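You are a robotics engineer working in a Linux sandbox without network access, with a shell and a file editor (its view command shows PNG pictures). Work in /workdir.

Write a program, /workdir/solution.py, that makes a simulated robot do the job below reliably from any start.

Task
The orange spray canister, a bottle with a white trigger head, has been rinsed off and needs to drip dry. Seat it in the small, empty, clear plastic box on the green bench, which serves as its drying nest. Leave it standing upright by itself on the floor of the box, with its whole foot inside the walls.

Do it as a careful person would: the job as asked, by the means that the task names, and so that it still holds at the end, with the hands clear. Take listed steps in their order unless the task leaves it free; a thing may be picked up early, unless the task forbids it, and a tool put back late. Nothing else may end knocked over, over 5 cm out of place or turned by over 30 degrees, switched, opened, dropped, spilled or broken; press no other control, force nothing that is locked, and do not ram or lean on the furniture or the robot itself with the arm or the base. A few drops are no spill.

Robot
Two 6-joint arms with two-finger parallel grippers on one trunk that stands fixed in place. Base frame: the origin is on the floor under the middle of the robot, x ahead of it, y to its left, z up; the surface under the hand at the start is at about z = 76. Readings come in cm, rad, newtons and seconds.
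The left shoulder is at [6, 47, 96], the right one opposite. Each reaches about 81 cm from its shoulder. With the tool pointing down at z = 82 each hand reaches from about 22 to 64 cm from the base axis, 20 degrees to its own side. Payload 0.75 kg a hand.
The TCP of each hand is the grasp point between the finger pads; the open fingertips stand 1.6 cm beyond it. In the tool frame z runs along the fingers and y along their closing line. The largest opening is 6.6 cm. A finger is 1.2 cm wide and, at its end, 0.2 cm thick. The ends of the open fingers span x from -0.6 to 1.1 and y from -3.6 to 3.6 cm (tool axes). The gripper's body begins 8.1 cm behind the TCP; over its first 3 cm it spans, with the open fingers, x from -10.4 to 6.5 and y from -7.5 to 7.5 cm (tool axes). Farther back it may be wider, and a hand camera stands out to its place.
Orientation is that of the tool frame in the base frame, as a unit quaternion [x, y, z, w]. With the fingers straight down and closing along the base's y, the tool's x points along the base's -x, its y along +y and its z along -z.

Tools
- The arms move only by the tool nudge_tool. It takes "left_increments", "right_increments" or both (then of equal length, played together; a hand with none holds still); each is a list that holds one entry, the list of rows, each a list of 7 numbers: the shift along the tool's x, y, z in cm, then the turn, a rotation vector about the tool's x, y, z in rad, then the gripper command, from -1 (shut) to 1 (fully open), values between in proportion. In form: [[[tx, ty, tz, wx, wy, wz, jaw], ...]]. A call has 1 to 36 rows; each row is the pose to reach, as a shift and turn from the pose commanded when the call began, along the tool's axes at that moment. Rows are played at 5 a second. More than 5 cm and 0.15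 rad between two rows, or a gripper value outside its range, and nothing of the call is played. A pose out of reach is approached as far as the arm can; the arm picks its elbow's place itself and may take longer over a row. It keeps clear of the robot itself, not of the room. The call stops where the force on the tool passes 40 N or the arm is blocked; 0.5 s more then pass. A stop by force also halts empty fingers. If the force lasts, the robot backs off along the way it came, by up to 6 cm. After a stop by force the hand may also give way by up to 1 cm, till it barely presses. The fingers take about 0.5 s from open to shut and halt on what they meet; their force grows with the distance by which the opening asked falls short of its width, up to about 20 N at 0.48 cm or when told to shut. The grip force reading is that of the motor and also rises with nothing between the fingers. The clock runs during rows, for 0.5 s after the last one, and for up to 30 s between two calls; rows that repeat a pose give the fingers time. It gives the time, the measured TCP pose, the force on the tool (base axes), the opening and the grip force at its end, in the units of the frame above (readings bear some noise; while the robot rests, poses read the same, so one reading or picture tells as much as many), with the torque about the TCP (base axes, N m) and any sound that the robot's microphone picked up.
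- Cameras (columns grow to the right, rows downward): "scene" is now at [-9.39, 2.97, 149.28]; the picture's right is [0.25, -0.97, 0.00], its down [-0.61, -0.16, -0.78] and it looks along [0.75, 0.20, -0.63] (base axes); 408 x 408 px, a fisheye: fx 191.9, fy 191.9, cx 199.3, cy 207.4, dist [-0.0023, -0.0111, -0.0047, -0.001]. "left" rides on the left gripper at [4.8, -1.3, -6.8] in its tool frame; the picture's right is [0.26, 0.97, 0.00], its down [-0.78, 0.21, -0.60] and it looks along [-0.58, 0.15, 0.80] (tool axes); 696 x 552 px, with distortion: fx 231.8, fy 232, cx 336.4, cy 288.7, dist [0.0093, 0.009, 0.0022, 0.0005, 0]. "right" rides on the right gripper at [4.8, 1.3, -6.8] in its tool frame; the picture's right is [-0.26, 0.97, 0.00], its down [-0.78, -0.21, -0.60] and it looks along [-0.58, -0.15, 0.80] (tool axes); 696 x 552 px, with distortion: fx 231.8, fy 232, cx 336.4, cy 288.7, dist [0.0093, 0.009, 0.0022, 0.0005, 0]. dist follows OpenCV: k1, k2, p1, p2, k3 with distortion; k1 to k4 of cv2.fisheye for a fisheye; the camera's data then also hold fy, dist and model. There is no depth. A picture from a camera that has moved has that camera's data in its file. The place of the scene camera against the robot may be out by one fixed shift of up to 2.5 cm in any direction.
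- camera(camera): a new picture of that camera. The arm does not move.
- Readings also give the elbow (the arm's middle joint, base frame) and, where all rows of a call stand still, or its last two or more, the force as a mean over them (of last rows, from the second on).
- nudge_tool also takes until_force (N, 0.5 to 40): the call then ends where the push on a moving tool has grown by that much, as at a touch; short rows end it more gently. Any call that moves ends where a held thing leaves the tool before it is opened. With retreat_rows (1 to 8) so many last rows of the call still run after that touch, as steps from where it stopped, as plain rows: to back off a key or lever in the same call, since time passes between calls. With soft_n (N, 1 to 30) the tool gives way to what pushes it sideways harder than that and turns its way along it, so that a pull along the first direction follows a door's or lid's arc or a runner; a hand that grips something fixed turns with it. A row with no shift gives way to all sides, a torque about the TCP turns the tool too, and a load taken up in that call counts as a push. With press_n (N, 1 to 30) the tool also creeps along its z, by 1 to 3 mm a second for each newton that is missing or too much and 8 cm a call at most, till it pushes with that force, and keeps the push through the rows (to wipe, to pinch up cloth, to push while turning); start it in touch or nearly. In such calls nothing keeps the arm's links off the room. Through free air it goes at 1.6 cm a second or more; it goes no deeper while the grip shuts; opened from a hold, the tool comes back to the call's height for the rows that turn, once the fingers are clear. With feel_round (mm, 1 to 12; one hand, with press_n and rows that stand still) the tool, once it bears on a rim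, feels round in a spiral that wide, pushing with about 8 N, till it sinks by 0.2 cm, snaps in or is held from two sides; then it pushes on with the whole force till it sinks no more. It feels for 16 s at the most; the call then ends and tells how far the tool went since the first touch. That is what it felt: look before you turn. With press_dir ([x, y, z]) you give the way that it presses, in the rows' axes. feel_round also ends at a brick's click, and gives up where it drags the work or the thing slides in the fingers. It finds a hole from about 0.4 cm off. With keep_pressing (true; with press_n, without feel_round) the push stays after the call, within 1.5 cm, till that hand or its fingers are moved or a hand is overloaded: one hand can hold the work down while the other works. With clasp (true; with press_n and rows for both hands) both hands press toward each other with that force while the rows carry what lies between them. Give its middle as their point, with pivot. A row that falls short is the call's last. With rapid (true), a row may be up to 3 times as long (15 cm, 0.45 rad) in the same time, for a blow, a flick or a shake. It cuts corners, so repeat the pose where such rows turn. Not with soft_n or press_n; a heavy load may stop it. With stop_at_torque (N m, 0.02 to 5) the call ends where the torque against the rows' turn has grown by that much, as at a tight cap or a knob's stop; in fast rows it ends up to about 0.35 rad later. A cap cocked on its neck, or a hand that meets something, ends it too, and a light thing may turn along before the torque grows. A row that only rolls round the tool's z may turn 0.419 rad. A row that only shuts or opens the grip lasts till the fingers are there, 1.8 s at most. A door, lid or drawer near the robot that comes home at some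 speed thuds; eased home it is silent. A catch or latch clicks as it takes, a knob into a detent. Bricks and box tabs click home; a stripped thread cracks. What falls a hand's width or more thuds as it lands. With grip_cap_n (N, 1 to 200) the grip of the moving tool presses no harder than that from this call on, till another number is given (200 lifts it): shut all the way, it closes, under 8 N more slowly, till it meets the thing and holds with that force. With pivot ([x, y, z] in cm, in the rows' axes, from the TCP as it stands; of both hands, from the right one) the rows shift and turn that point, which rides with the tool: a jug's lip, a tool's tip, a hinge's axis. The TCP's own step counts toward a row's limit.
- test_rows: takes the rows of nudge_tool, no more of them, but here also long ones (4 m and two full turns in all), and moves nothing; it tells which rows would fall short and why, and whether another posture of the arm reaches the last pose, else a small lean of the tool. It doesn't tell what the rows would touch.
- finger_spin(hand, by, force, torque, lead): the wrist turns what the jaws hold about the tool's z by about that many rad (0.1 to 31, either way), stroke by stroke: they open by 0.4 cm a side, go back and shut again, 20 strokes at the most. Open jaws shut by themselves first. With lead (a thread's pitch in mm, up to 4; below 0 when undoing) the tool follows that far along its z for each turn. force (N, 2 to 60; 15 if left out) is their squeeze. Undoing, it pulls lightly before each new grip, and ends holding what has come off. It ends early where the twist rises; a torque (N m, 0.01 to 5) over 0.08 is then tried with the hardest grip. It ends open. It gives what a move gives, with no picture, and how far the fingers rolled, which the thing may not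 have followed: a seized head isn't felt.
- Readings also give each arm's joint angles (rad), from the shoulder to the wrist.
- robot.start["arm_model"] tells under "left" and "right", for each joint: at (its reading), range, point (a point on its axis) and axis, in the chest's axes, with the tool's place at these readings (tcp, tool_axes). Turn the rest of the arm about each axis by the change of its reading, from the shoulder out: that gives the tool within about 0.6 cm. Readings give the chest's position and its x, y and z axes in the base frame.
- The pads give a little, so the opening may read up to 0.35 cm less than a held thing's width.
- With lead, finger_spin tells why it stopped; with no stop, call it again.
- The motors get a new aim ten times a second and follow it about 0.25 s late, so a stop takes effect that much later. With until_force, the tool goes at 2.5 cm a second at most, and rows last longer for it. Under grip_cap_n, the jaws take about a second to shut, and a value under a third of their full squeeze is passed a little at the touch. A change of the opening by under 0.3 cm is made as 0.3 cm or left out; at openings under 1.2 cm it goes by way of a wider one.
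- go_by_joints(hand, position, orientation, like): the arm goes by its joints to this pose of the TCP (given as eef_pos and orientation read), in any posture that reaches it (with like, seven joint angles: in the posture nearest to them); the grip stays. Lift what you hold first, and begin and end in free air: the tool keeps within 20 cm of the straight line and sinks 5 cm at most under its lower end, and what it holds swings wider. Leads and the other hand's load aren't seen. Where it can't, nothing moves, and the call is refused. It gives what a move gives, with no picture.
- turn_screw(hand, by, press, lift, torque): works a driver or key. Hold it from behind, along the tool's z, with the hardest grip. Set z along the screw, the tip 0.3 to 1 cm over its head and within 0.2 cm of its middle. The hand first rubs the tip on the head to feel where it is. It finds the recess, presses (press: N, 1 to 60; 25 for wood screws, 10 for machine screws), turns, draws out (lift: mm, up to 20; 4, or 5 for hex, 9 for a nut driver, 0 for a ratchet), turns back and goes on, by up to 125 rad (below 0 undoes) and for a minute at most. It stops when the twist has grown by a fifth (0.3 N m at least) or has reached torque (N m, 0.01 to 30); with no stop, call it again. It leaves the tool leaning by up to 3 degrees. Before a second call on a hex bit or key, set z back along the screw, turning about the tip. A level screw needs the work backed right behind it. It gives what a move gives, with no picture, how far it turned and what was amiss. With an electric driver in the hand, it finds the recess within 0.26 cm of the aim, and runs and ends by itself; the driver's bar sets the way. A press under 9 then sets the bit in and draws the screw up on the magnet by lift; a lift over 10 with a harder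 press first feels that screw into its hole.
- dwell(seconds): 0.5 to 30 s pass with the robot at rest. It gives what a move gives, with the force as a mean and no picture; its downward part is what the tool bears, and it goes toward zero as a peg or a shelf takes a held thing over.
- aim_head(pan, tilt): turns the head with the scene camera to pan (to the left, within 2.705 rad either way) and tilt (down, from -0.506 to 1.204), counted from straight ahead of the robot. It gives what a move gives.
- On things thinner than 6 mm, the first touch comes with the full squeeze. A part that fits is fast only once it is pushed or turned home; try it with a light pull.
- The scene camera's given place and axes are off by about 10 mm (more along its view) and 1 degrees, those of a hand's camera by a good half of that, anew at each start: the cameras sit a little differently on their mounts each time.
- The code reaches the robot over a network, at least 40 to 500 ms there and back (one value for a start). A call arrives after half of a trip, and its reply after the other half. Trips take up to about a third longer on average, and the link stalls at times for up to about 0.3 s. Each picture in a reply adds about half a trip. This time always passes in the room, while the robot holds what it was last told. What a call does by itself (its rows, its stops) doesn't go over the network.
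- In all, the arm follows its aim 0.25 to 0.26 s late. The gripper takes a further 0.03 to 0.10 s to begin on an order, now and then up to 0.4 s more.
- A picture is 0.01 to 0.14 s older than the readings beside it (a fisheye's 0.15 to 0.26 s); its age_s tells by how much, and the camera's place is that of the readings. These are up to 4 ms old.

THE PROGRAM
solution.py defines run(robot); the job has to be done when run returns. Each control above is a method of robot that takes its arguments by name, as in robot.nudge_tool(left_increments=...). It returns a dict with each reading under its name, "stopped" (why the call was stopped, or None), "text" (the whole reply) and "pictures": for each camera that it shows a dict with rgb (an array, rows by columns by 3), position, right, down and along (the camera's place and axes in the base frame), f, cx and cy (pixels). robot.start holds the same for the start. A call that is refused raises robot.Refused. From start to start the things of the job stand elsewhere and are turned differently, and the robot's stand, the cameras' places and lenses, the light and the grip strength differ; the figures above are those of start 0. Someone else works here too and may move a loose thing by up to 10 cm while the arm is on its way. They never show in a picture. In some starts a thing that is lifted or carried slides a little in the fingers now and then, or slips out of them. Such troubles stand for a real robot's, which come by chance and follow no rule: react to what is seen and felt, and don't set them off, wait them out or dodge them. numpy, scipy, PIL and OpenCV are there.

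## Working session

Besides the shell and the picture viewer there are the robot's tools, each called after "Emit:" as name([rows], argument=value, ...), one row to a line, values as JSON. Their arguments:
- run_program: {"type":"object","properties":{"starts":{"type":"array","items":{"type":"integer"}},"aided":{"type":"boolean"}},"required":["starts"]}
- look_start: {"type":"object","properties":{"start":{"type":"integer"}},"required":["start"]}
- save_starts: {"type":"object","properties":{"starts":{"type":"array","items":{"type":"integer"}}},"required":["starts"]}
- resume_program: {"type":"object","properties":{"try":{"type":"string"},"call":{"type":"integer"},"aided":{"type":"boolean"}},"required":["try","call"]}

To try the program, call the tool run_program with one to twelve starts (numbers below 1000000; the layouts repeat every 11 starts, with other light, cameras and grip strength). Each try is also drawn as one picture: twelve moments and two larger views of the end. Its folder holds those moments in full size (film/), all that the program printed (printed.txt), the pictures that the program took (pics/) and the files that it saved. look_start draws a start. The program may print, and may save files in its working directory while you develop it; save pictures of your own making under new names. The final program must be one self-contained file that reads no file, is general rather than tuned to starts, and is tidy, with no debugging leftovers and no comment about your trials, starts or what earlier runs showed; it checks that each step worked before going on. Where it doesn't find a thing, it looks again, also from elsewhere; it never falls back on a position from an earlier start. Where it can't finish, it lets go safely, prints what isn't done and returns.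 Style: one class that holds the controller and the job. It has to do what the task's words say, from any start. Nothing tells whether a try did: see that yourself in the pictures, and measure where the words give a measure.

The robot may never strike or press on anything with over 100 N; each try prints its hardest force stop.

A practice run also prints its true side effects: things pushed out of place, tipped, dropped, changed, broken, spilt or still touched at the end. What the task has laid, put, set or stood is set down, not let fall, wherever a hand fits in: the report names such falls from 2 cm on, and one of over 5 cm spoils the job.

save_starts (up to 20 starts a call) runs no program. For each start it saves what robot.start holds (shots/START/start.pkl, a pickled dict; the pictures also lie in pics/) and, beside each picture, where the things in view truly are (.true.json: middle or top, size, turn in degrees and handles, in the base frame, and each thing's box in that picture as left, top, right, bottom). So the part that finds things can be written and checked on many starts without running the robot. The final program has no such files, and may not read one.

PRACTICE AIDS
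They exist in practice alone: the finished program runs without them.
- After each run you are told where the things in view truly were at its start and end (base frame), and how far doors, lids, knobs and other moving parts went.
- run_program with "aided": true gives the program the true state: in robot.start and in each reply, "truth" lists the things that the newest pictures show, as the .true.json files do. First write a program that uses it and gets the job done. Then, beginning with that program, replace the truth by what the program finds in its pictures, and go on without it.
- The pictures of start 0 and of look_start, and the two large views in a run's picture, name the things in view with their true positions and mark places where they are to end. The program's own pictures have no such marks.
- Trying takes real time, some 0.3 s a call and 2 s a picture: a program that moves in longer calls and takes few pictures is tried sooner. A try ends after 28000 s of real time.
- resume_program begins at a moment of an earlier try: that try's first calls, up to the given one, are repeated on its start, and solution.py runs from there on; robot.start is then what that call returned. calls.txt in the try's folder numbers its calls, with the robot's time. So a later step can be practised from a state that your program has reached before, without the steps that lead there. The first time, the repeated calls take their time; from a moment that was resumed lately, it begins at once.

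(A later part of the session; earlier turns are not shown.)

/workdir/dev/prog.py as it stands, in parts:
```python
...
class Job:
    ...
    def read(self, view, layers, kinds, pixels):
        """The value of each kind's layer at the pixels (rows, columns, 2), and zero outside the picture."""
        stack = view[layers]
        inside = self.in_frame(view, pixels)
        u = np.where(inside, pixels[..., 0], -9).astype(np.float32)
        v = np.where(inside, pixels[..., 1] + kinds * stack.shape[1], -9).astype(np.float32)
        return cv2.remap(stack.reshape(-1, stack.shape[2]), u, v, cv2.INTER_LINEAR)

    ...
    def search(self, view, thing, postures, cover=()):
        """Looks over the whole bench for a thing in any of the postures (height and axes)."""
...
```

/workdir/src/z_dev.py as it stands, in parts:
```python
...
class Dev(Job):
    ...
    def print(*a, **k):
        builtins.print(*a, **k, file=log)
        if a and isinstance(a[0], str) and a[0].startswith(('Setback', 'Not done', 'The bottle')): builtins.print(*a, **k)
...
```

Emit:
run_program(starts=[10,11,12,14,15,16,17,18,20,21], aided=true)

```text
start 10: the program ran to its end; ended at 67 s after 50 calls; force stops 0; side effects: none; picture: runs/006_start10/film.png
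truly, at the start (base frame, cm): glue remover spray middle [36.6, 28.0, 87.2], turned 145.0 degrees; sample box top [33.0, 0.0, 76.4], turned -90.0 degrees; clear lidded box middle [33.0, 0.0, 79.0], turned -90.0 degrees; glue remover spray trigger middle [39.1, 26.2, 94.0], turned to -0.0 degrees (shut 0.0, open 20.0); plastic cover middle [49.8, 13.0, 77.6], turned -90.0 degrees; hand roller middle [51.0, -8.8, 77.2], turned -90.0 degrees; plastic cover middle [51.3, 13.1, 77.6], turned -90.0 degrees; plastic cover middle [52.8, 13.0, 77.6], turned -90.0 degrees; plastic cover middle [49.9, 29.4, 77.6], turned -94.0 degrees; roller wheel middle [51.0, -15.0, 77.5], turned to 0.4 degrees (shut 0.0, open 360.0); plastic cover middle [54.3, 13.0, 77.6], turned -90.0 degrees; plastic cover middle [51.3, 29.2, 77.6], turned -94.0 degrees; second running amber tape middle [69.3, 55.0, 96.3], its own corners [[47.5, 56.5, 76.0], [47.5, 53.5, 76.0], [73.0, 53.5, 104.8], [73.0, 56.5, 104.8]], 54% lying open; plastic cover middle [52.8, 29.1, 77.6], turned -94.0 degrees; grooved jig number 5 middle [56.5, 45.0, 76.8], turned -87.0 degrees; plastic cover middle [54.3, 29.3, 77.6], turned -94.0 degrees
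truly, at the end (base frame, cm): glue remover spray middle [32.7, -0.9, 87.6], turned 89.0 degrees; sample box top [33.0, 0.0, 76.4], turned -90.0 degrees; glue remover spray trigger middle [32.7, -3.9, 94.4], turned to -0.0 degrees (shut 0.0, open 20.0); roller wheel middle [51.0, -15.0, 77.5], turned to 0.4 degrees (shut 0.0, open 360.0); hand roller middle [51.0, -8.8, 77.2], turned -90.0 degrees; clear lidded box middle [33.0, 0.0, 79.0], turned -90.0 degrees; press ram middle [62.0, -33.0, 87.5], slid to 0.0 (shut 0.0, open 2.8); clear key middle [61.0, -7.2, 78.6], slid to -0.0 (shut 0.0, open 0.2); press lever middle [60.9, -37.0, 107.8], turned to -0.0 degrees (shut 0.0, open 80.0); plus-one key middle [61.0, -3.3, 78.6], slid to -0.0 (shut 0.0, open 0.2); strip counter middle [63.0, -5.0, 77.3], turned -90.0 degrees; plastic cover middle [49.8, 13.0, 77.6], turned -90.0 degrees; plastic cover middle [51.3, 13.1, 77.6], turned -90.0 degrees; plastic cover middle [52.8, 13.0, 77.6], turned -90.0 degrees; plastic cover middle [54.3, 13.0, 77.6], turned -90.0 degrees; plastic cover middle [55.8, 12.8, 77.6], turned -90.0 degrees
truly, parts that move: glue remover spray trigger turns from 0 (shut) to 20 (open) degrees: -0 at the start, -0 to -0 on the way, -0 at the end; roller wheel turns from 0 (shut) to 360 (open) degrees: 0.4 at the start, 0.4 to 0.4 on the way, 0.4 at the end; press ram slides from 0 (shut) to 28 (open) mm: 0 at the start, 0 to 0 on the way, 0 at the end; clear key slides from 0 (shut) to 2 (open) mm: -0 at the start, -0 to -0 on the way, -0 at the end; plus-one key slides from 0 (shut) to 2 (open) mm: -0 at the start, -0 to -0 on the way, -0 at the end; press lever turns from 0 (shut) to 80 (open) degrees: -0 at the start, -0 to -0 on the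 way, -0 at the end
The bottle stands upright in the box.

start 11: the program ran to its end; ended at 71 s after 64 calls; force stops 0; side effects: none; picture: runs/006_start11/film.png
truly, at the start (base frame, cm): glue remover spray middle [32.4, 23.9, 87.2], turned 116.0 degrees; sample box top [33.0, -5.0, 76.4], turned -90.0 degrees; clear lidded box middle [33.0, -5.0, 79.0], turned -90.0 degrees; plastic cover middle [49.8, 8.0, 77.6], turned -90.0 degrees; plastic cover middle [51.3, 8.1, 77.6], turned -90.0 degrees; hand roller middle [51.0, -13.8, 77.2], turned -90.0 degrees; plastic cover middle [52.8, 8.0, 77.6], turned -90.0 degrees; plastic cover middle [49.9, 24.4, 77.6], turned -94.0 degrees; plastic cover middle [54.3, 8.0, 77.6], turned -90.0 degrees; plastic cover middle [51.3, 24.2, 77.6], turned -94.0 degrees; plastic cover middle [55.8, 7.8, 77.6], turned -90.0 degrees; plastic cover middle [52.8, 24.1, 77.6], turned -94.0 degrees; roller wheel middle [51.0, -20.0, 77.5], turned to 0.4 degrees (shut 0.0, open 360.0); plastic cover middle [57.2, 7.9, 77.6], turned -90.0 degrees; grooved jig number 6 middle [56.5, 8.0, 76.8], turned -90.0 degrees; plastic cover middle [54.3, 24.3, 77.6], turned -94.0 degrees
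truly, at the end (base frame, cm): glue remover spray middle [33.2, -6.0, 87.6], turned 94.0 degrees; sample box top [33.0, -5.0, 76.4], turned -90.0 degrees; glue remover spray trigger middle [33.4, -9.0, 94.4], turned to -0.0 degrees (shut 0.0, open 20.0); roller wheel middle [51.0, -20.0, 77.5], turned to 0.4 degrees (shut 0.0, open 360.0); hand roller middle [51.0, -13.8, 77.2], turned -90.0 degrees; clear lidded box middle [33.0, -5.0, 79.0], turned -90.0 degrees; press ram middle [62.0, -38.0, 87.5], slid to 0.0 (shut 0.0, open 2.8); clear key middle [61.0, -12.2, 78.6], slid to -0.0 (shut 0.0, open 0.2); plus-one key middle [61.0, -8.3, 78.6], slid to -0.0 (shut 0.0, open 0.2); press lever middle [60.9, -42.0, 107.8], turned to -0.0 degrees (shut 0.0, open 80.0); strip counter middle [63.0, -10.0, 77.3], turned -90.0 degrees; plastic cover middle [49.8, 8.0, 77.6], turned -90.0 degrees; plastic cover middle [51.3, 8.1, 77.6], turned -90.0 degrees; plastic cover middle [52.8, 8.0, 77.6], turned -90.0 degrees; plastic cover middle [54.3, 8.0, 77.6], turned -90.0 degrees; plastic cover middle [55.8, 7.8, 77.6], turned -90.0 degrees
truly, parts that move: roller wheel turns from 0 (shut) to 360 (open) degrees: 0.4 at the start, 0.4 to 0.4 on the way, 0.4 at the end; press ram slides from 0 (shut) to 28 (open) mm: 0 at the start, 0 to 0 on the way, 0 at the end; clear key slides from 0 (shut) to 2 (open) mm: -0 at the start, -0 to -0 on the way, -0 at the end; plus-one key slides from 0 (shut) to 2 (open) mm: -0 at the start, -0 to -0 on the way, -0 at the end; press lever turns from 0 (shut) to 80 (open) degrees: -0 at the start, -0 to -0 on the way, -0 at the end; glue remover spray trigger turns from 0 (shut) to 20 (open) degrees: -0 at the start, -0 to -0 on the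 way, -0 at the end
The bottle stands upright in the box.

start 12: the program ran to its end; ended at 66 s after 58 calls; force stops 0; side effects: none; picture: runs/006_start12/film.png
truly, at the start (base frame, cm): glue remover spray middle [40.4, 6.4, 87.2], turned 144.0 degrees; sample box top [38.0, -10.0, 76.4], turned -90.0 degrees; clear lidded box middle [38.0, -10.0, 79.0], turned -90.0 degrees; plastic cover middle [54.9, 19.4, 77.6], turned -94.0 degrees; plastic cover middle [56.3, 3.1, 77.6], turned -90.0 degrees; plastic cover middle [56.3, 19.2, 77.6], turned -94.0 degrees; plastic cover middle [57.8, 3.0, 77.6], turned -90.0 degrees; plastic cover middle [57.8, 19.1, 77.6], turned -94.0 degrees; plastic cover middle [59.3, 3.0, 77.6], turned -90.0 degrees; plastic cover middle [59.3, 19.3, 77.6], turned -94.0 degrees; plastic cover middle [60.8, 2.8, 77.6], turned -90.0 degrees; plastic cover middle [60.8, 19.1, 77.6], turned -94.0 degrees; grooved jig number 6 middle [61.5, 3.0, 76.8], turned -90.0 degrees; plastic cover middle [62.2, 2.9, 77.6], turned -90.0 degrees; grooved jig number 7 middle [61.5, 19.0, 76.8], turned -94.0 degrees; plastic cover middle [62.2, 18.8, 77.6], turned -94.0 degrees
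truly, at the end (base frame, cm): glue remover spray middle [38.1, -10.8, 87.6], turned 91.0 degrees; sample box top [38.0, -10.0, 76.4], turned -90.0 degrees; glue remover spray trigger middle [38.1, -13.8, 94.4], turned to -0.0 degrees (shut 0.0, open 20.0); roller wheel middle [56.0, -25.0, 77.5], turned to 0.4 degrees (shut 0.0, open 360.0); hand roller middle [56.0, -18.8, 77.2], turned -90.0 degrees; clear lidded box middle [38.0, -10.0, 79.0], turned -90.0 degrees; press ram middle [67.0, -43.0, 87.5], slid to 0.0 (shut 0.0, open 2.8); clear key middle [66.0, -17.2, 78.6], slid to -0.0 (shut 0.0, open 0.2); press lever middle [65.9, -47.0, 107.8], turned to -0.0 degrees (shut 0.0, open 80.0); plastic cover middle [54.8, 3.0, 77.6], turned -90.0 degrees; plus-one key middle [66.0, -13.3, 78.6], slid to -0.0 (shut 0.0, open 0.2); plastic cover middle [56.3, 3.1, 77.6], turned -90.0 degrees; strip counter middle [68.0, -15.0, 77.3], turned -90.0 degrees; plastic cover middle [57.8, 3.0, 77.6], turned -90.0 degrees; plastic cover middle [59.3, 3.0, 77.6], turned -90.0 degrees; plastic cover middle [60.8, 2.8, 77.6], turned -90.0 degrees
truly, parts that move: roller wheel turns from 0 (shut) to 360 (open) degrees: 0.4 at the start, 0.4 to 0.4 on the way, 0.4 at the end; press ram slides from 0 (shut) to 28 (open) mm: 0 at the start, 0 to 0 on the way, 0 at the end; clear key slides from 0 (shut) to 2 (open) mm: -0 at the start, -0 to -0 on the way, -0 at the end; press lever turns from 0 (shut) to 80 (open) degrees: -0 at the start, -0 to -0 on the way, -0 at the end; plus-one key slides from 0 (shut) to 2 (open) mm: -0 at the start, -0 to -0 on the way, -0 at the end; glue remover spray trigger turns from 0 (shut) to 20 (open) degrees: -0 at the start, -0 to -0 on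 the way, -0 at the end
The bottle stands upright in the box.

start 14: the program ran to its end; ended at 160 s after 93 calls; force stops 0; side effects: none; picture: runs/006_start14/film.png
truly, at the start (base frame, cm): glue remover spray middle [34.9, 16.9, 87.2], turned -116.0 degrees; sample box top [43.0, -15.0, 76.4], turned -90.0 degrees; clear lidded box middle [43.0, -15.0, 79.0], turned -90.0 degrees; plastic cover middle [59.9, 14.4, 77.6], turned -94.0 degrees; plastic cover middle [61.3, 14.2, 77.6], turned -94.0 degrees; plastic cover middle [62.8, 14.1, 77.6], turned -94.0 degrees; plastic cover middle [64.3, 14.3, 77.6], turned -94.0 degrees; plastic cover middle [65.8, 14.1, 77.6], turned -94.0 degrees; grooved jig number 7 middle [66.5, 14.0, 76.8], turned -94.0 degrees; plastic cover middle [67.2, 13.8, 77.6], turned -94.0 degrees; grooved jig number 5 middle [66.5, 30.0, 76.8], turned -87.0 degrees; plastic cover middle [59.8, -2.0, 77.6], turned -90.0 degrees; chipped cover middle [68.8, 14.5, 77.6], turned -94.0 degrees; plastic cover middle [61.3, -1.9, 77.6], turned -90.0 degrees; hand roller middle [61.0, -23.7, 77.2], turned -90.0 degrees; plastic cover middle [62.8, -1.9, 77.6], turned -90.0 degrees
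truly, at the end (base frame, cm): glue remover spray middle [42.7, -13.7, 87.6], turned -89.0 degrees; glue remover spray trigger middle [42.7, -10.7, 94.4], turned to -0.0 degrees (shut 0.0, open 20.0); clear lidded box middle [43.0, -15.0, 79.0], turned -90.0 degrees; hand roller middle [61.0, -23.7, 77.2], turned -90.0 degrees; plastic cover middle [59.8, -2.0, 77.6], turned -90.0 degrees; plastic cover middle [59.9, 14.4, 77.6], turned -94.0 degrees; roller wheel middle [61.0, -30.0, 77.5], turned to 0.4 degrees (shut 0.0, open 360.0); plastic cover middle [61.3, -1.9, 77.6], turned -90.0 degrees; plastic cover middle [61.3, 14.2, 77.6], turned -94.0 degrees; plastic cover middle [62.8, -1.9, 77.6], turned -90.0 degrees; plastic cover middle [62.8, 14.1, 77.6], turned -94.0 degrees; plastic cover middle [64.3, -1.9, 77.6], turned -90.0 degrees; plastic cover middle [64.3, 14.3, 77.6], turned -94.0 degrees; plastic cover middle [65.8, -2.2, 77.6], turned -90.0 degrees; clear key middle [71.0, -22.2, 78.6], slid to -0.0 (shut 0.0, open 0.2); plastic cover middle [65.8, 14.1, 77.6], turned -94.0 degrees
truly, parts that move: roller wheel turns from 0 (shut) to 360 (open) degrees: 0.4 at the start, 0.4 to 0.4 on the way, 0.4 at the end; plus-one key slides from 0 (shut) to 2 (open) mm: -0 at the start, -0 to -0 on the way, -0 at the end; clear key slides from 0 (shut) to 2 (open) mm: -0 at the start, -0 to -0 on the way, -0 at the end; glue remover spray trigger turns from 0 (shut) to 20 (open) degrees: -0 at the start, -0 to -0 on the way, -0 at the end
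Setback: the bottle isn't where it was
The bottle stands upright in the box.

start 15: the program ran to its end; ended at 70 s after 56 calls; force stops 0; side effects: none; picture: runs/006_start15/film.png
truly, at the start (base frame, cm): glue remover spray middle [39.2, 25.1, 87.2], turned 140.0 degrees; sample box top [33.0, 0.0, 76.4], turned -90.0 degrees; glue remover spray trigger middle [41.5, 23.2, 94.0], turned to -0.0 degrees (shut 0.0, open 20.0); clear lidded box middle [33.0, 0.0, 79.0], turned -90.0 degrees; plastic cover middle [51.3, 29.2, 77.6], turned -94.0 degrees; plastic cover middle [52.8, 29.1, 77.6], turned -94.0 degrees; plastic cover middle [49.8, 13.0, 77.6], turned -90.0 degrees; plastic cover middle [54.3, 29.3, 77.6], turned -94.0 degrees; plastic cover middle [51.3, 13.1, 77.6], turned -90.0 degrees; plastic cover middle [52.8, 13.0, 77.6], turned -90.0 degrees; plastic cover middle [55.8, 29.1, 77.6], turned -94.0 degrees; plastic cover middle [54.3, 13.0, 77.6], turned -90.0 degrees; plastic cover middle [57.2, 28.8, 77.6], turned -94.0 degrees; grooved jig number 7 middle [56.5, 29.0, 76.8], turned -94.0 degrees; hand roller middle [51.0, -8.8, 77.2], turned -90.0 degrees; plastic cover middle [55.8, 12.8, 77.6], turned -90.0 degrees
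truly, at the end (base frame, cm): glue remover spray middle [33.2, -0.8, 87.6], turned 91.0 degrees; sample box top [33.0, 0.0, 76.4], turned -90.0 degrees; glue remover spray trigger middle [33.2, -3.9, 94.4], turned to -0.0 degrees (shut 0.0, open 20.0); roller wheel middle [51.0, -15.0, 77.5], turned to 0.4 degrees (shut 0.0, open 360.0); hand roller middle [51.0, -8.8, 77.2], turned -90.0 degrees; clear lidded box middle [33.0, 0.0, 79.0], turned -90.0 degrees; press ram middle [62.0, -33.0, 87.5], slid to 0.0 (shut 0.0, open 2.8); clear key middle [61.0, -7.2, 78.6], slid to -0.0 (shut 0.0, open 0.2); press lever middle [60.9, -37.0, 107.8], turned to -0.0 degrees (shut 0.0, open 80.0); plus-one key middle [61.0, -3.3, 78.6], slid to -0.0 (shut 0.0, open 0.2); strip counter middle [63.0, -5.0, 77.3], turned -90.0 degrees; plastic cover middle [49.8, 13.0, 77.6], turned -90.0 degrees; plastic cover middle [51.3, 13.1, 77.6], turned -90.0 degrees; plastic cover middle [52.8, 13.0, 77.6], turned -90.0 degrees; plastic cover middle [54.3, 13.0, 77.6], turned -90.0 degrees; plastic cover middle [55.8, 12.8, 77.6], turned -90.0 degrees
truly, parts that move: glue remover spray trigger turns from 0 (shut) to 20 (open) degrees: -0 at the start, -0 to -0 on the way, -0 at the end; roller wheel turns from 0 (shut) to 360 (open) degrees: 0.4 at the start, 0.4 to 0.4 on the way, 0.4 at the end; press ram slides from 0 (shut) to 28 (open) mm: 0 at the start, 0 to 0 on the way, 0 at the end; clear key slides from 0 (shut) to 2 (open) mm: -0 at the start, -0 to -0 on the way, -0 at the end; plus-one key slides from 0 (shut) to 2 (open) mm: -0 at the start, -0 to -0 on the way, -0 at the end; press lever turns from 0 (shut) to 80 (open) degrees: -0 at the start, -0 to -0 on the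 way, -0 at the end
The bottle stands upright in the box.

start 16: the program ran to its end; ended at 71 s after 44 calls; force stops 0; side effects: none; picture: runs/006_start16/film.png
truly, at the start (base frame, cm): glue remover spray middle [26.8, 17.0, 87.2], turned 94.0 degrees; sample box top [33.0, 0.0, 76.4], turned -90.0 degrees; glue remover spray trigger middle [27.0, 14.0, 94.0], turned to -0.0 degrees (shut 0.0, open 20.0); clear lidded box middle [33.0, 0.0, 79.0], turned -90.0 degrees; plastic cover middle [49.9, 29.4, 77.6], turned -94.0 degrees; plastic cover middle [51.3, 29.2, 77.6], turned -94.0 degrees; plastic cover middle [52.8, 29.1, 77.6], turned -94.0 degrees; plastic cover middle [49.8, 13.0, 77.6], turned -90.0 degrees; plastic cover middle [54.3, 29.3, 77.6], turned -94.0 degrees; plastic cover middle [51.3, 13.1, 77.6], turned -90.0 degrees; plastic cover middle [55.8, 29.1, 77.6], turned -94.0 degrees; plastic cover middle [52.8, 13.0, 77.6], turned -90.0 degrees; hand roller middle [51.0, -8.8, 77.2], turned -90.0 degrees; plastic cover middle [57.2, 28.8, 77.6], turned -94.0 degrees; grooved jig number 7 middle [56.5, 29.0, 76.8], turned -94.0 degrees; plastic cover middle [54.3, 13.0, 77.6], turned -90.0 degrees
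truly, at the end (base frame, cm): glue remover spray middle [34.3, -5.0, 82.0], turned 155.0 degrees; glue remover spray trigger middle [35.9, -12.2, 80.9], turned to -0.0 degrees (shut 0.0, open 20.0); roller wheel middle [51.0, -15.0, 77.5], turned to 0.4 degrees (shut 0.0, open 360.0); clear lidded box middle [34.3, -0.4, 79.0], turned -79.0 degrees; press lever middle [60.9, -37.0, 107.8], turned to -0.0 degrees (shut 0.0, open 80.0); hand roller middle [51.0, -8.8, 77.2], turned -90.0 degrees; press ram middle [62.0, -33.0, 87.5], slid to 0.0 (shut 0.0, open 2.8); clear key middle [61.0, -7.2, 78.6], slid to -0.0 (shut 0.0, open 0.2); plus-one key middle [61.0, -3.3, 78.6], slid to -0.0 (shut 0.0, open 0.2); strip counter middle [63.0, -5.0, 77.3], turned -90.0 degrees; plastic cover middle [49.8, 13.0, 77.6], turned -90.0 degrees; plastic cover middle [51.3, 13.1, 77.6], turned -90.0 degrees; plastic cover middle [52.8, 13.0, 77.6], turned -90.0 degrees; left-hand length of amber tape middle [71.8, 19.0, 116.1], its own corners [[71.8, 20.5, 106.6], [71.8, 17.5, 106.6], [71.8, 17.5, 125.6], [71.8, 20.5, 125.6]], 2% lying open; plastic cover middle [54.3, 13.0, 77.6], turned -90.0 degrees; plastic cover middle [55.8, 12.8, 77.6], turned -90.0 degrees
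truly, parts that move: glue remover spray trigger turns from 0 (shut) to 20 (open) degrees: -0 at the start, -0 to -0 on the way, -0 at the end; roller wheel turns from 0 (shut) to 360 (open) degrees: 0.4 at the start, 0.4 to 0.4 on the way, 0.4 at the end; press ram slides from 0 (shut) to 28 (open) mm: 0 at the start, 0 to 0 on the way, 0 at the end; clear key slides from 0 (shut) to 2 (open) mm: -0 at the start, -0 to -0 on the way, -0 at the end; plus-one key slides from 0 (shut) to 2 (open) mm: -0 at the start, -0 to -0 on the way, -0 at the end; press lever turns from 0 (shut) to 80 (open) degrees: -0 at the start, -0 to -0 on the way, -0 at the end
Setback: the left hand was stopped: stopped in row 1 (left hand): the held thing left the tool; the commanded pose is now the measured one
The bottle stands upright in the box.

start 17: the program ran to its end; ended at 65 s after 49 calls; force stops 0; side effects: none; picture: runs/006_start17/film.png
truly, at the start (base frame, cm): glue remover spray middle [32.2, 23.1, 87.2], turned -90.0 degrees; sample box top [33.0, -5.0, 76.4], turned -90.0 degrees; glue remover spray trigger middle [32.2, 26.2, 94.0], turned to -0.0 degrees (shut 0.0, open 20.0); clear lidded box middle [33.0, -5.0, 79.0], turned -90.0 degrees; hand roller middle [51.0, -13.8, 77.2], turned -90.0 degrees; roller wheel middle [51.0, -20.0, 77.5], turned to 0.4 degrees (shut 0.0, open 360.0); plastic cover middle [49.8, 8.0, 77.6], turned -90.0 degrees; plastic cover middle [49.9, 24.4, 77.6], turned -94.0 degrees; plastic cover middle [51.3, 8.1, 77.6], turned -90.0 degrees; plastic cover middle [51.3, 24.2, 77.6], turned -94.0 degrees; plastic cover middle [52.8, 8.0, 77.6], turned -90.0 degrees; plastic cover middle [52.8, 24.1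, 77.6], turned -94.0 degrees; plastic cover middle [54.3, 8.0, 77.6], turned -90.0 degrees; plastic cover middle [54.3, 24.3, 77.6], turned -94.0 degrees; grooved jig number 5 middle [56.5, 40.0, 76.8], turned -87.0 degrees; plus-one key middle [61.0, -8.3, 78.6], slid to -0.0 (shut 0.0, open 0.2)
truly, at the end (base frame, cm): glue remover spray middle [33.2, -4.4, 87.6], turned -90.0 degrees; sample box top [33.0, -5.0, 76.4], turned -90.0 degrees; roller wheel middle [51.0, -20.0, 77.5], turned to 0.4 degrees (shut 0.0, open 360.0); hand roller middle [51.0, -13.8, 77.2], turned -90.0 degrees; clear lidded box middle [33.0, -5.0, 79.0], turned -90.0 degrees; press ram middle [62.0, -38.0, 87.5], slid to 0.0 (shut 0.0, open 2.8); clear key middle [61.0, -12.2, 78.6], slid to -0.0 (shut 0.0, open 0.2); press lever middle [60.9, -42.0, 107.8], turned to -0.0 degrees (shut 0.0, open 80.0); plus-one key middle [61.0, -8.3, 78.6], slid to -0.0 (shut 0.0, open 0.2); plastic cover middle [49.8, 8.0, 77.6], turned -90.0 degrees; plastic cover middle [51.3, 8.1, 77.6], turned -90.0 degrees; strip counter middle [63.0, -10.0, 77.3], turned -90.0 degrees; plastic cover middle [52.8, 8.0, 77.6], turned -90.0 degrees; plastic cover middle [54.3, 8.0, 77.6], turned -90.0 degrees; plastic cover middle [55.8, 7.8, 77.6], turned -90.0 degrees; plastic cover middle [57.2, 7.9, 77.6], turned -90.0 degrees
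truly, parts that move: glue remover spray trigger turns from 0 (shut) to 20 (open) degrees: -0 at the start, -0 to -0 on the way, -0 at the end; roller wheel turns from 0 (shut) to 360 (open) degrees: 0.4 at the start, 0.4 to 0.4 on the way, 0.4 at the end; plus-one key slides from 0 (shut) to 2 (open) mm: -0 at the start, -0 to -0 on the way, -0 at the end; press ram slides from 0 (shut) to 28 (open) mm: 0 at the start, 0 to 0 on the way, 0 at the end; clear key slides from 0 (shut) to 2 (open) mm: -0 at the start, -0 to -0 on the way, -0 at the end; press lever turns from 0 (shut) to 80 (open) degrees: -0 at the start, -0 to -0 on the way, -0 at the end
The bottle stands upright in the box.

start 18: the program ran to its end; ended at 58 s after 56 calls; force stops 0; side effects: none; picture: runs/006_start18/film.png
truly, at the start (base frame, cm): glue remover spray middle [28.4, 16.1, 87.2], turned -23.0 degrees; sample box top [33.0, -5.0, 76.4], turned -90.0 degrees; glue remover spray trigger middle [25.6, 17.3, 94.0], turned to -0.0 degrees (shut 0.0, open 20.0); clear lidded box middle [33.0, -5.0, 79.0], turned -90.0 degrees; hand roller middle [51.0, -13.7, 77.2], turned -90.0 degrees; roller wheel middle [51.0, -20.0, 77.5], turned to 0.4 degrees (shut 0.0, open 360.0); plastic cover middle [49.9, 24.4, 77.6], turned -94.0 degrees; plastic cover middle [51.3, 24.2, 77.6], turned -94.0 degrees; plastic cover middle [52.8, 24.1, 77.6], turned -94.0 degrees; plus-one key middle [61.0, -8.3, 78.6], slid to -0.0 (shut 0.0, open 0.2); plastic cover middle [54.3, 24.3, 77.6], turned -94.0 degrees; clear key middle [61.0, -12.2, 78.6], slid to -0.0 (shut 0.0, open 0.2); plastic cover middle [55.8, 24.1, 77.6], turned -94.0 degrees; plastic cover middle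 [57.2, 7.9, 77.6], turned -90.0 degrees; grooved jig number 6 middle [56.5, 8.0, 76.8], turned -90.0 degrees; plastic cover middle [57.2, 23.8, 77.6], turned -94.0 degrees
truly, at the end (base frame, cm): glue remover spray middle [33.3, -4.2, 87.6], turned -92.0 degrees; sample box top [33.0, -5.0, 76.4], turned -90.0 degrees; glue remover spray trigger middle [33.4, -1.1, 94.4], turned to -0.0 degrees (shut 0.0, open 20.0); roller wheel middle [51.0, -20.0, 77.5], turned to 0.4 degrees (shut 0.0, open 360.0); clear lidded box middle [33.0, -5.0, 79.0], turned -90.0 degrees; hand roller middle [51.0, -13.7, 77.2], turned -90.0 degrees; press ram middle [62.0, -38.0, 87.5], slid to 0.0 (shut 0.0, open 2.8); clear key middle [61.0, -12.2, 78.6], slid to -0.0 (shut 0.0, open 0.2); plus-one key middle [61.0, -8.3, 78.6], slid to -0.0 (shut 0.0, open 0.2); press lever middle [60.9, -42.0, 107.8], turned to -0.0 degrees (shut 0.0, open 80.0); plastic cover middle [49.8, 8.0, 77.6], turned -90.0 degrees; plastic cover middle [51.3, 8.1, 77.6], turned -90.0 degrees; strip counter middle [63.0, -10.0, 77.3], turned -90.0 degrees; plastic cover middle [52.8, 8.1, 77.6], turned -90.0 degrees; plastic cover middle [54.3, 8.1, 77.6], turned -90.0 degrees; plastic cover middle [55.8, 7.8, 77.6], turned -90.0 degrees
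truly, parts that move: glue remover spray trigger turns from 0 (shut) to 20 (open) degrees: -0 at the start, -0 to -0 on the way, -0 at the end; roller wheel turns from 0 (shut) to 360 (open) degrees: 0.4 at the start, 0.4 to 0.4 on the way, 0.4 at the end; plus-one key slides from 0 (shut) to 2 (open) mm: -0 at the start, -0 to -0 on the way, -0 at the end; clear key slides from 0 (shut) to 2 (open) mm: -0 at the start, -0 to -0 on the way, -0 at the end; press ram slides from 0 (shut) to 28 (open) mm: 0 at the start, 0 to 0 on the way, 0 at the end; press lever turns from 0 (shut) to 80 (open) degrees: -0 at the start, -0 to -0 on the way, -0 at the end
The bottle stands upright in the box.

start 20: the program ran to its end; ended at 57 s after 50 calls; force stops 0; side effects: none; picture: runs/006_start20/film.png
truly, at the start (base frame, cm): glue remover spray middle [34.0, 18.7, 87.2], turned 6.0 degrees; sample box top [33.0, -5.0, 76.4], turned -90.0 degrees; glue remover spray trigger middle [30.9, 18.4, 94.0], turned to -0.0 degrees (shut 0.0, open 20.0); clear lidded box middle [33.0, -5.0, 79.0], turned -90.0 degrees; plastic cover middle [49.9, 24.4, 77.6], turned -94.0 degrees; plastic cover middle [51.3, 24.2, 77.6], turned -94.0 degrees; plastic cover middle [52.8, 24.1, 77.6], turned -94.0 degrees; plastic cover middle [54.3, 24.3, 77.6], turned -94.0 degrees; plastic cover middle [55.8, 24.1, 77.6], turned -94.0 degrees; plastic cover middle [49.8, 8.0, 77.6], turned -90.0 degrees; plastic cover middle [51.3, 8.1, 77.6], turned -90.0 degrees; plastic cover middle [57.2, 23.8, 77.6], turned -94.0 degrees; hand roller middle [51.0, -13.8, 77.2], turned -90.0 degrees; grooved jig number 7 middle [56.5, 24.0, 76.8], turned -94.0 degrees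; plastic cover middle [52.8, 8.0, 77.6], turned -90.0 degrees; chipped cover middle [58.8, 24.4, 77.6], turned -94.0 degrees
truly, at the end (base frame, cm): glue remover spray middle [32.9, -4.3, 87.6], turned -91.0 degrees; sample box top [33.0, -5.0, 76.4], turned -90.0 degrees; glue remover spray trigger middle [33.0, -1.2, 94.4], turned to -0.0 degrees (shut 0.0, open 20.0); roller wheel middle [51.0, -20.0, 77.5], turned to 0.4 degrees (shut 0.0, open 360.0); hand roller middle [51.0, -13.8, 77.2], turned -90.0 degrees; clear lidded box middle [33.0, -5.0, 79.0], turned -90.0 degrees; press ram middle [62.0, -38.0, 87.5], slid to 0.0 (shut 0.0, open 2.8); clear key middle [61.0, -12.2, 78.6], slid to -0.0 (shut 0.0, open 0.2); plus-one key middle [61.0, -8.3, 78.6], slid to -0.0 (shut 0.0, open 0.2); press lever middle [60.9, -42.0, 107.8], turned to -0.0 degrees (shut 0.0, open 80.0); plastic cover middle [49.8, 8.0, 77.6], turned -90.0 degrees; strip counter middle [63.0, -10.0, 77.3], turned -90.0 degrees; plastic cover middle [51.3, 8.1, 77.6], turned -90.0 degrees; plastic cover middle [52.8, 8.0, 77.6], turned -90.0 degrees; plastic cover middle [54.3, 8.0, 77.6], turned -90.0 degrees; plastic cover middle [55.8, 7.8, 77.6], turned -90.0 degrees
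truly, parts that move: glue remover spray trigger turns from 0 (shut) to 20 (open) degrees: -0 at the start, -0 to -0 on the way, -0 at the end; roller wheel turns from 0 (shut) to 360 (open) degrees: 0.4 at the start, 0.4 to 0.4 on the way, 0.4 at the end; press ram slides from 0 (shut) to 28 (open) mm: 0 at the start, 0 to 0 on the way, 0 at the end; clear key slides from 0 (shut) to 2 (open) mm: -0 at the start, -0 to -0 on the way, -0 at the end; plus-one key slides from 0 (shut) to 2 (open) mm: -0 at the start, -0 to -0 on the way, -0 at the end; press lever turns from 0 (shut) to 80 (open) degrees: -0 at the start, -0 to -0 on the way, -0 at the end
The bottle stands upright in the box.

start 21: the program ran to its end; ended at 62 s after 53 calls; force stops 0; side effects: none; picture: runs/006_start21/film.png
truly, at the start (base frame, cm): glue remover spray middle [36.6, 28.0, 87.2], turned 145.0 degrees; sample box top [33.0, 0.0, 76.4], turned -90.0 degrees; glue remover spray trigger middle [39.1, 26.2, 94.0], turned to -0.0 degrees (shut 0.0, open 20.0); plastic cover middle [49.9, 29.4, 77.6], turned -94.0 degrees; plastic cover middle [51.3, 29.2, 77.6], turned -94.0 degrees; plastic cover middle [52.8, 29.1, 77.6], turned -94.0 degrees; plastic cover middle [54.3, 29.3, 77.6], turned -94.0 degrees; plastic cover middle [55.8, 29.1, 77.6], turned -94.0 degrees; grooved jig number 5 middle [56.5, 45.0, 76.8], turned -87.0 degrees; plastic cover middle [57.2, 28.8, 77.6], turned -94.0 degrees; grooved jig number 7 middle [56.5, 29.0, 76.8], turned -94.0 degrees; chipped cover middle [58.8, 29.4, 77.6], turned -94.0 degrees; clear lidded box middle [33.0, 0.0, 79.0], turned -90.0 degrees; second running amber tape middle [69.3, 55.0, 96.3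], its own corners [[47.5, 56.5, 76.0], [47.5, 53.5, 76.0], [73.0, 53.5, 104.8], [73.0, 56.5, 104.8]], 54% lying open; plastic cover middle [49.8, 13.0, 77.6], turned -90.0 degrees; plastic cover middle [51.3, 13.1, 77.6], turned -90.0 degrees
truly, at the end (base frame, cm): glue remover spray middle [33.1, -0.9, 87.6], turned 89.0 degrees; sample box top [33.0, 0.0, 76.4], turned -90.0 degrees; glue remover spray trigger middle [33.0, -4.0, 94.4], turned to -0.0 degrees (shut 0.0, open 20.0); roller wheel middle [51.0, -15.0, 77.5], turned to 0.4 degrees (shut 0.0, open 360.0); hand roller middle [51.0, -8.8, 77.2], turned -90.0 degrees; clear lidded box middle [33.0, 0.0, 79.0], turned -90.0 degrees; press ram middle [62.0, -33.0, 87.5], slid to 0.0 (shut 0.0, open 2.8); clear key middle [61.0, -7.2, 78.6], slid to -0.0 (shut 0.0, open 0.2); press lever middle [60.9, -37.0, 107.8], turned to -0.0 degrees (shut 0.0, open 80.0); plus-one key middle [61.0, -3.3, 78.6], slid to -0.0 (shut 0.0, open 0.2); strip counter middle [63.0, -5.0, 77.3], turned -90.0 degrees; plastic cover middle [49.8, 13.0, 77.6], turned -90.0 degrees; plastic cover middle [51.3, 13.1, 77.6], turned -90.0 degrees; plastic cover middle [52.8, 13.0, 77.6], turned -90.0 degrees; plastic cover middle [54.3, 13.0, 77.6], turned -90.0 degrees; plastic cover middle [55.8, 12.8, 77.6], turned -90.0 degrees
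truly, parts that move: glue remover spray trigger turns from 0 (shut) to 20 (open) degrees: -0 at the start, -0 to -0 on the way, -0 at the end; roller wheel turns from 0 (shut) to 360 (open) degrees: 0.4 at the start, 0.4 to 0.4 on the way, 0.4 at the end; press ram slides from 0 (shut) to 28 (open) mm: 0 at the start, 0 to 0 on the way, 0 at the end; clear key slides from 0 (shut) to 2 (open) mm: -0 at the start, -0 to -0 on the way, -0 at the end; press lever turns from 0 (shut) to 80 (open) degrees: -0 at the start, -0 to -0 on the way, -0 at the end; plus-one key slides from 0 (shut) to 2 (open) mm: -0 at the start, -0 to -0 on the way, -0 at the end
The bottle stands upright in the box.
```

```bash
cd /workdir; cat > sm.py <<'E'
import sys,re,glob
for d in sys.argv[1:]:
    L=open(d+'/log.txt').read().split('\n'); out=[]; t=0; t0=None
    for l in L:
        m=re.search(r' t=([\d.]+).* w=([\d.]+) g=([\d.]+)',l)
        if m:
            t=float(m[1])
            if float(m[3])>10 and t0 is None and float(m[2])>1: t0=t; out.append(f'[w{m[2]} g{float(m[3]):.0f}]')
            if float(m[3])<5 and l[8:14].count('r ')+l[8:14].count('l ')>=0 and t0 is not None: t0=None; out.append('|')
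            if 'left the tool' in l: out.append(f'OUT@{t-t0:.1f}' if t0 else 'OUT')
        m=re.search(r'tcp \[\s*(\S+)\s+(\S+)\s+([\d.]+)',l)
        if m and t0 is not None: out.append(f'{t-t0:.0f}s:{float(m[3]):.1f}')
        if l.startswith('PLAN'): out.append('P'+l[5]+re.search(r'\] (\[.*?\]) x',l)[1].replace('  ',' '))
        if l.startswith('Setback') and 'left the tool' not in l: out.append('{'+l[9:50]+'}')
    print(d.split('start')[1],' '.join(out))
E
python3 sm.py runs/005_* runs/006_*; tail -32 runs/006_start16/log.txt | cut -c1-230
```

```text
0 Pl[ 0.71 0.  -0.71] [w2.39 g20] 3s:20.4 9s:20.4 15s:20.7 20s:20.7 26s:20.7 30s:20.8 |
2 Pl[-0.5  0.  -0.87] [w2.38 g32] 3s:20.1 8s:20.1 14s:21.2 18s:21.2 23s:21.2 28s:20.9 |
8 Pl[ 0.5  0.  -0.87] [w2.37 g33] 2s:20.2 OUT@6.1 | Pl[ 0.5  0.  -0.87] [w2.37 g33] 2s:20.2 8s:20.8 13s:21.4 17s:21.4 20s:21.4 |
10 Pl[ 0.5  0.  -0.87] [w2.38 g33] 3s:20.3 10s:20.3 16s:20.3 23s:20.1 27s:20.5 |
11 Pl[ 0.71 0.  -0.71] [w2.38 g21] 3s:20.4 9s:20.5 15s:20.5 20s:20.5 24s:20.5 29s:20.5 33s:20.5 |
12 Pl[ 1.  0.  -0.09] [w2.38 g33] 3s:20.2 6s:20.9 13s:19.9 17s:20.4 22s:19.6 26s:20.0 |
14 Pl[ 0.5  0.  -0.87] {the bottle isn't where it was} Pl[-0.5  0.  -0.87] [w2.37 g28] 3s:20.0 12s:20.1 18s:20.1 | Pr[ 0.87 0.  -0.5 ] [w2.37 g27] 5s:20.6 11s:20.6 21s:20.8 28s:20.9 34s:20.7 |
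15 Pl[ 0.5  0.  -0.87] [w2.37 g34] 3s:20.4 8s:20.4 14s:20.7 19s:20.6 23s:20.6 |
16 Pl[ 0.5  0.  -0.87] [w2.38 g21] | [w2.38 g21] 0s:23.6 OUT@5.6 |
17 Pl[-0.71 0.  -0.71] [w2.37 g33] 3s:20.7 9s:20.8 15s:20.9 20s:20.8 25s:20.8 |
18 Pl[-0.71 0.  -0.71] [w2.38 g28] 3s:20.1 7s:20.1 13s:20.1 16s:20.1 21s:20.2 25s:20.2 |
20 Pl[-0.71 0.  -0.71] [w2.36 g29] 3s:20.3 7s:20.3 14s:20.4 18s:20.3 21s:20.4 |
21 Pl[ 0.5  0.  -0.87] [w2.36 g33] 2s:20.4 8s:20.4 13s:20.6 16s:20.4 19s:20.5 22s:20.5 |
     bottle [26.08 18.2  76.03] h-85 l1.0 box [32.66  0.35 76.02] h90 l0.5 rel [17.87  6.51  0.03] h-175 l0.7 tcp [-1.02 -0.45 24.1 ] z [ 0.5   0.   -0.87]
     TRUE [26.8, 17.0, 87.2] yaw 94.0 tilt 0 foot 76.0 box [33.0, 0.0, 79.0] -90.0 0 | est [26.32 17.49 87.27] 76.0
   #17 l 3 t=26.6 [26.84 17.58 97.1 ] F[2. 0. 7.] w=6.6 g=0.1  
   #18 l 1 t=27.5 [26.71 17.52 96.79] F[2. 0. 7.] w=6.6 g=0.1  
L3 #21 1.5s bot/l:0.89(133) bot/r:0.62(99) bot/s:0.58(79) box/l:0.77(53) box/r:0.81(99) box/s:0.69(75)
     bottle [26.06 18.16 76.03] h-85 l1.1 box [32.69  0.28 76.02] h90 l0.4 rel [17.94  6.48  0.02] h-175 l0.7 tcp [ 0.16 -0.2  20.38] z [ 0.51 -0.01 -0.86]
     TRUE [26.8, 17.0, 87.2] yaw 94.0 tilt 0 foot 76.0 box [33.0, 0.0, 79.0] -90.0 0 | est [26.33 17.5  87.28] 76.0
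   #22 l 7 t=32.3 [26.7  17.55 96.63] F[-2.  3.  2.] w=2.38 g=21.2  
   #23 l 3 t=33.5 [26.69 17.61 97.53] F[  2.   1. -16.] w=2.38 g=21.3  
   #24 l 3 t=34.8 [ 26.99  17.21 100.01] F[ 2. -1. -8.] w=2.66 g=0.1  
L4 #27 1.8s bot/l:0.72(119) bot/r:0.62(101) bot/s:0.59(84) box/l:0.81(87) box/r:0.79(94) box/s:0.71(77)
     bottle [27.01 17.17 76.09] h-86 l0.8 box [32.66  0.38 76.03] h91 l0.4 rel [16.85  5.48  0.08] h-176 l1.3 tcp [-0.64 -0.11 23.51] z [ 0.51  0.   -0.86]
     TRUE [27.3, 16.0, 87.3] yaw 93.0 tilt 2 foot 76.0 box [33.0, 0.0, 79.0] -90.0 0 | est [26.91 16.44 87.34] 76.0
   #28 l 6 t=38.9 [ 27.61  17.07 107.37] F[  0.  -3. -15.] w=2.38 g=21.3  
L5 #31 1.1s bot/l:0.75(124) bot/r:0.76(99) bot/s:0.59(91) box/l:0.77(74) box/r:0.82(112) box/s:0.71(77)
     bottle [27.1  17.35 83.28] h-84 l1.1 box [32.53  0.32 76.03] h91 l0.4 rel [17.1   5.2   7.23] h-175 l1.1 tcp [-0.62  0.02 23.58] z [ 0.52  0.   -0.86]
     TRUE [28.0, 16.1, 94.5] yaw 95.0 tilt 1 foot 83.2 box [33.0, 0.0, 79.0] -90.0 0 | est [27.25 16.5  94.51] 83.2
   #32 l 12 t=43.4 [ 32.93   0.86 108.92] F[-12.  17. -15.] w=2.32 g=20.4  
   #33 l 1 t=44.5 [ 32.99   0.61 109.51] F[ 5. -7.  6.] w=0.0 g=16.4 stopped in row 1 (left hand): the held thing left the tool; the commanded pose is now the measured one ['heard: thud']
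Setback: the left hand was stopped: stopped in row 1 (left hand): the held thing left the tool; the commanded pose is now the measured one
   #34 l 7 t=46.7 [ 32.99   0.62 109.48] F[ 5. -6.  5.] w=6.6 g=0.1  
   #35 l 8 t=48.9 [ 32.61   3.97 121.45] F[-14.  16. -17.] w=6.6 g=0.1  
L6 #38 16.3s box/l:0.72(78) box/r:0.60(81) box/s:0.56(62)
     bottle [27.1  17.35 83.28] h-84 l1.1 box [33.25 -0.32 76.05] h102 l0.3 rel [18.55  2.46  7.21] h174 l1.1 
     TRUE [34.3, -5.0, 82.0] yaw 155.0 tilt 76 foot 73.9 box [34.3, -0.4, 79.0] -79.0 0 | est [27.25 16.5  94.51] 83.2
   #39 r 9 t=68.1 [ 36.87 -19.87 104.52] F[ 0.  0. -9.] w=6.6 g=0.0  
   #40 r J t=69.2 [ 36.02 -17.88 111.3 ] F[ 0.  1. -8.] w=6.6 g=0.2  
   #41 r J t=70.3 [ 39.44 -13.87 105.48] F[-14.  -9.  -8.] w=6.6 g=0.1  
L7 #44 19.0s bot/l:0.33(30) bot/r:0.29(48) box/l:0.69(55) box/r:0.79(85) box/s:0.60(44)
     bottle [32.31 -1.27 76.03] h-71 l0.9 box [33.08 -0.4  76.05] h102 l0.1 rel [-0.7   0.93 -0.02] h-173 l1.0 
     TRUE [34.3, -5.0, 82.0] yaw 155.0 tilt 76 foot 73.9 box [34.3, -0.4, 79.0] -79.0 0 | est [32.57 -2.06 87.27] 76.0
The bottle stands upright in the box.
```

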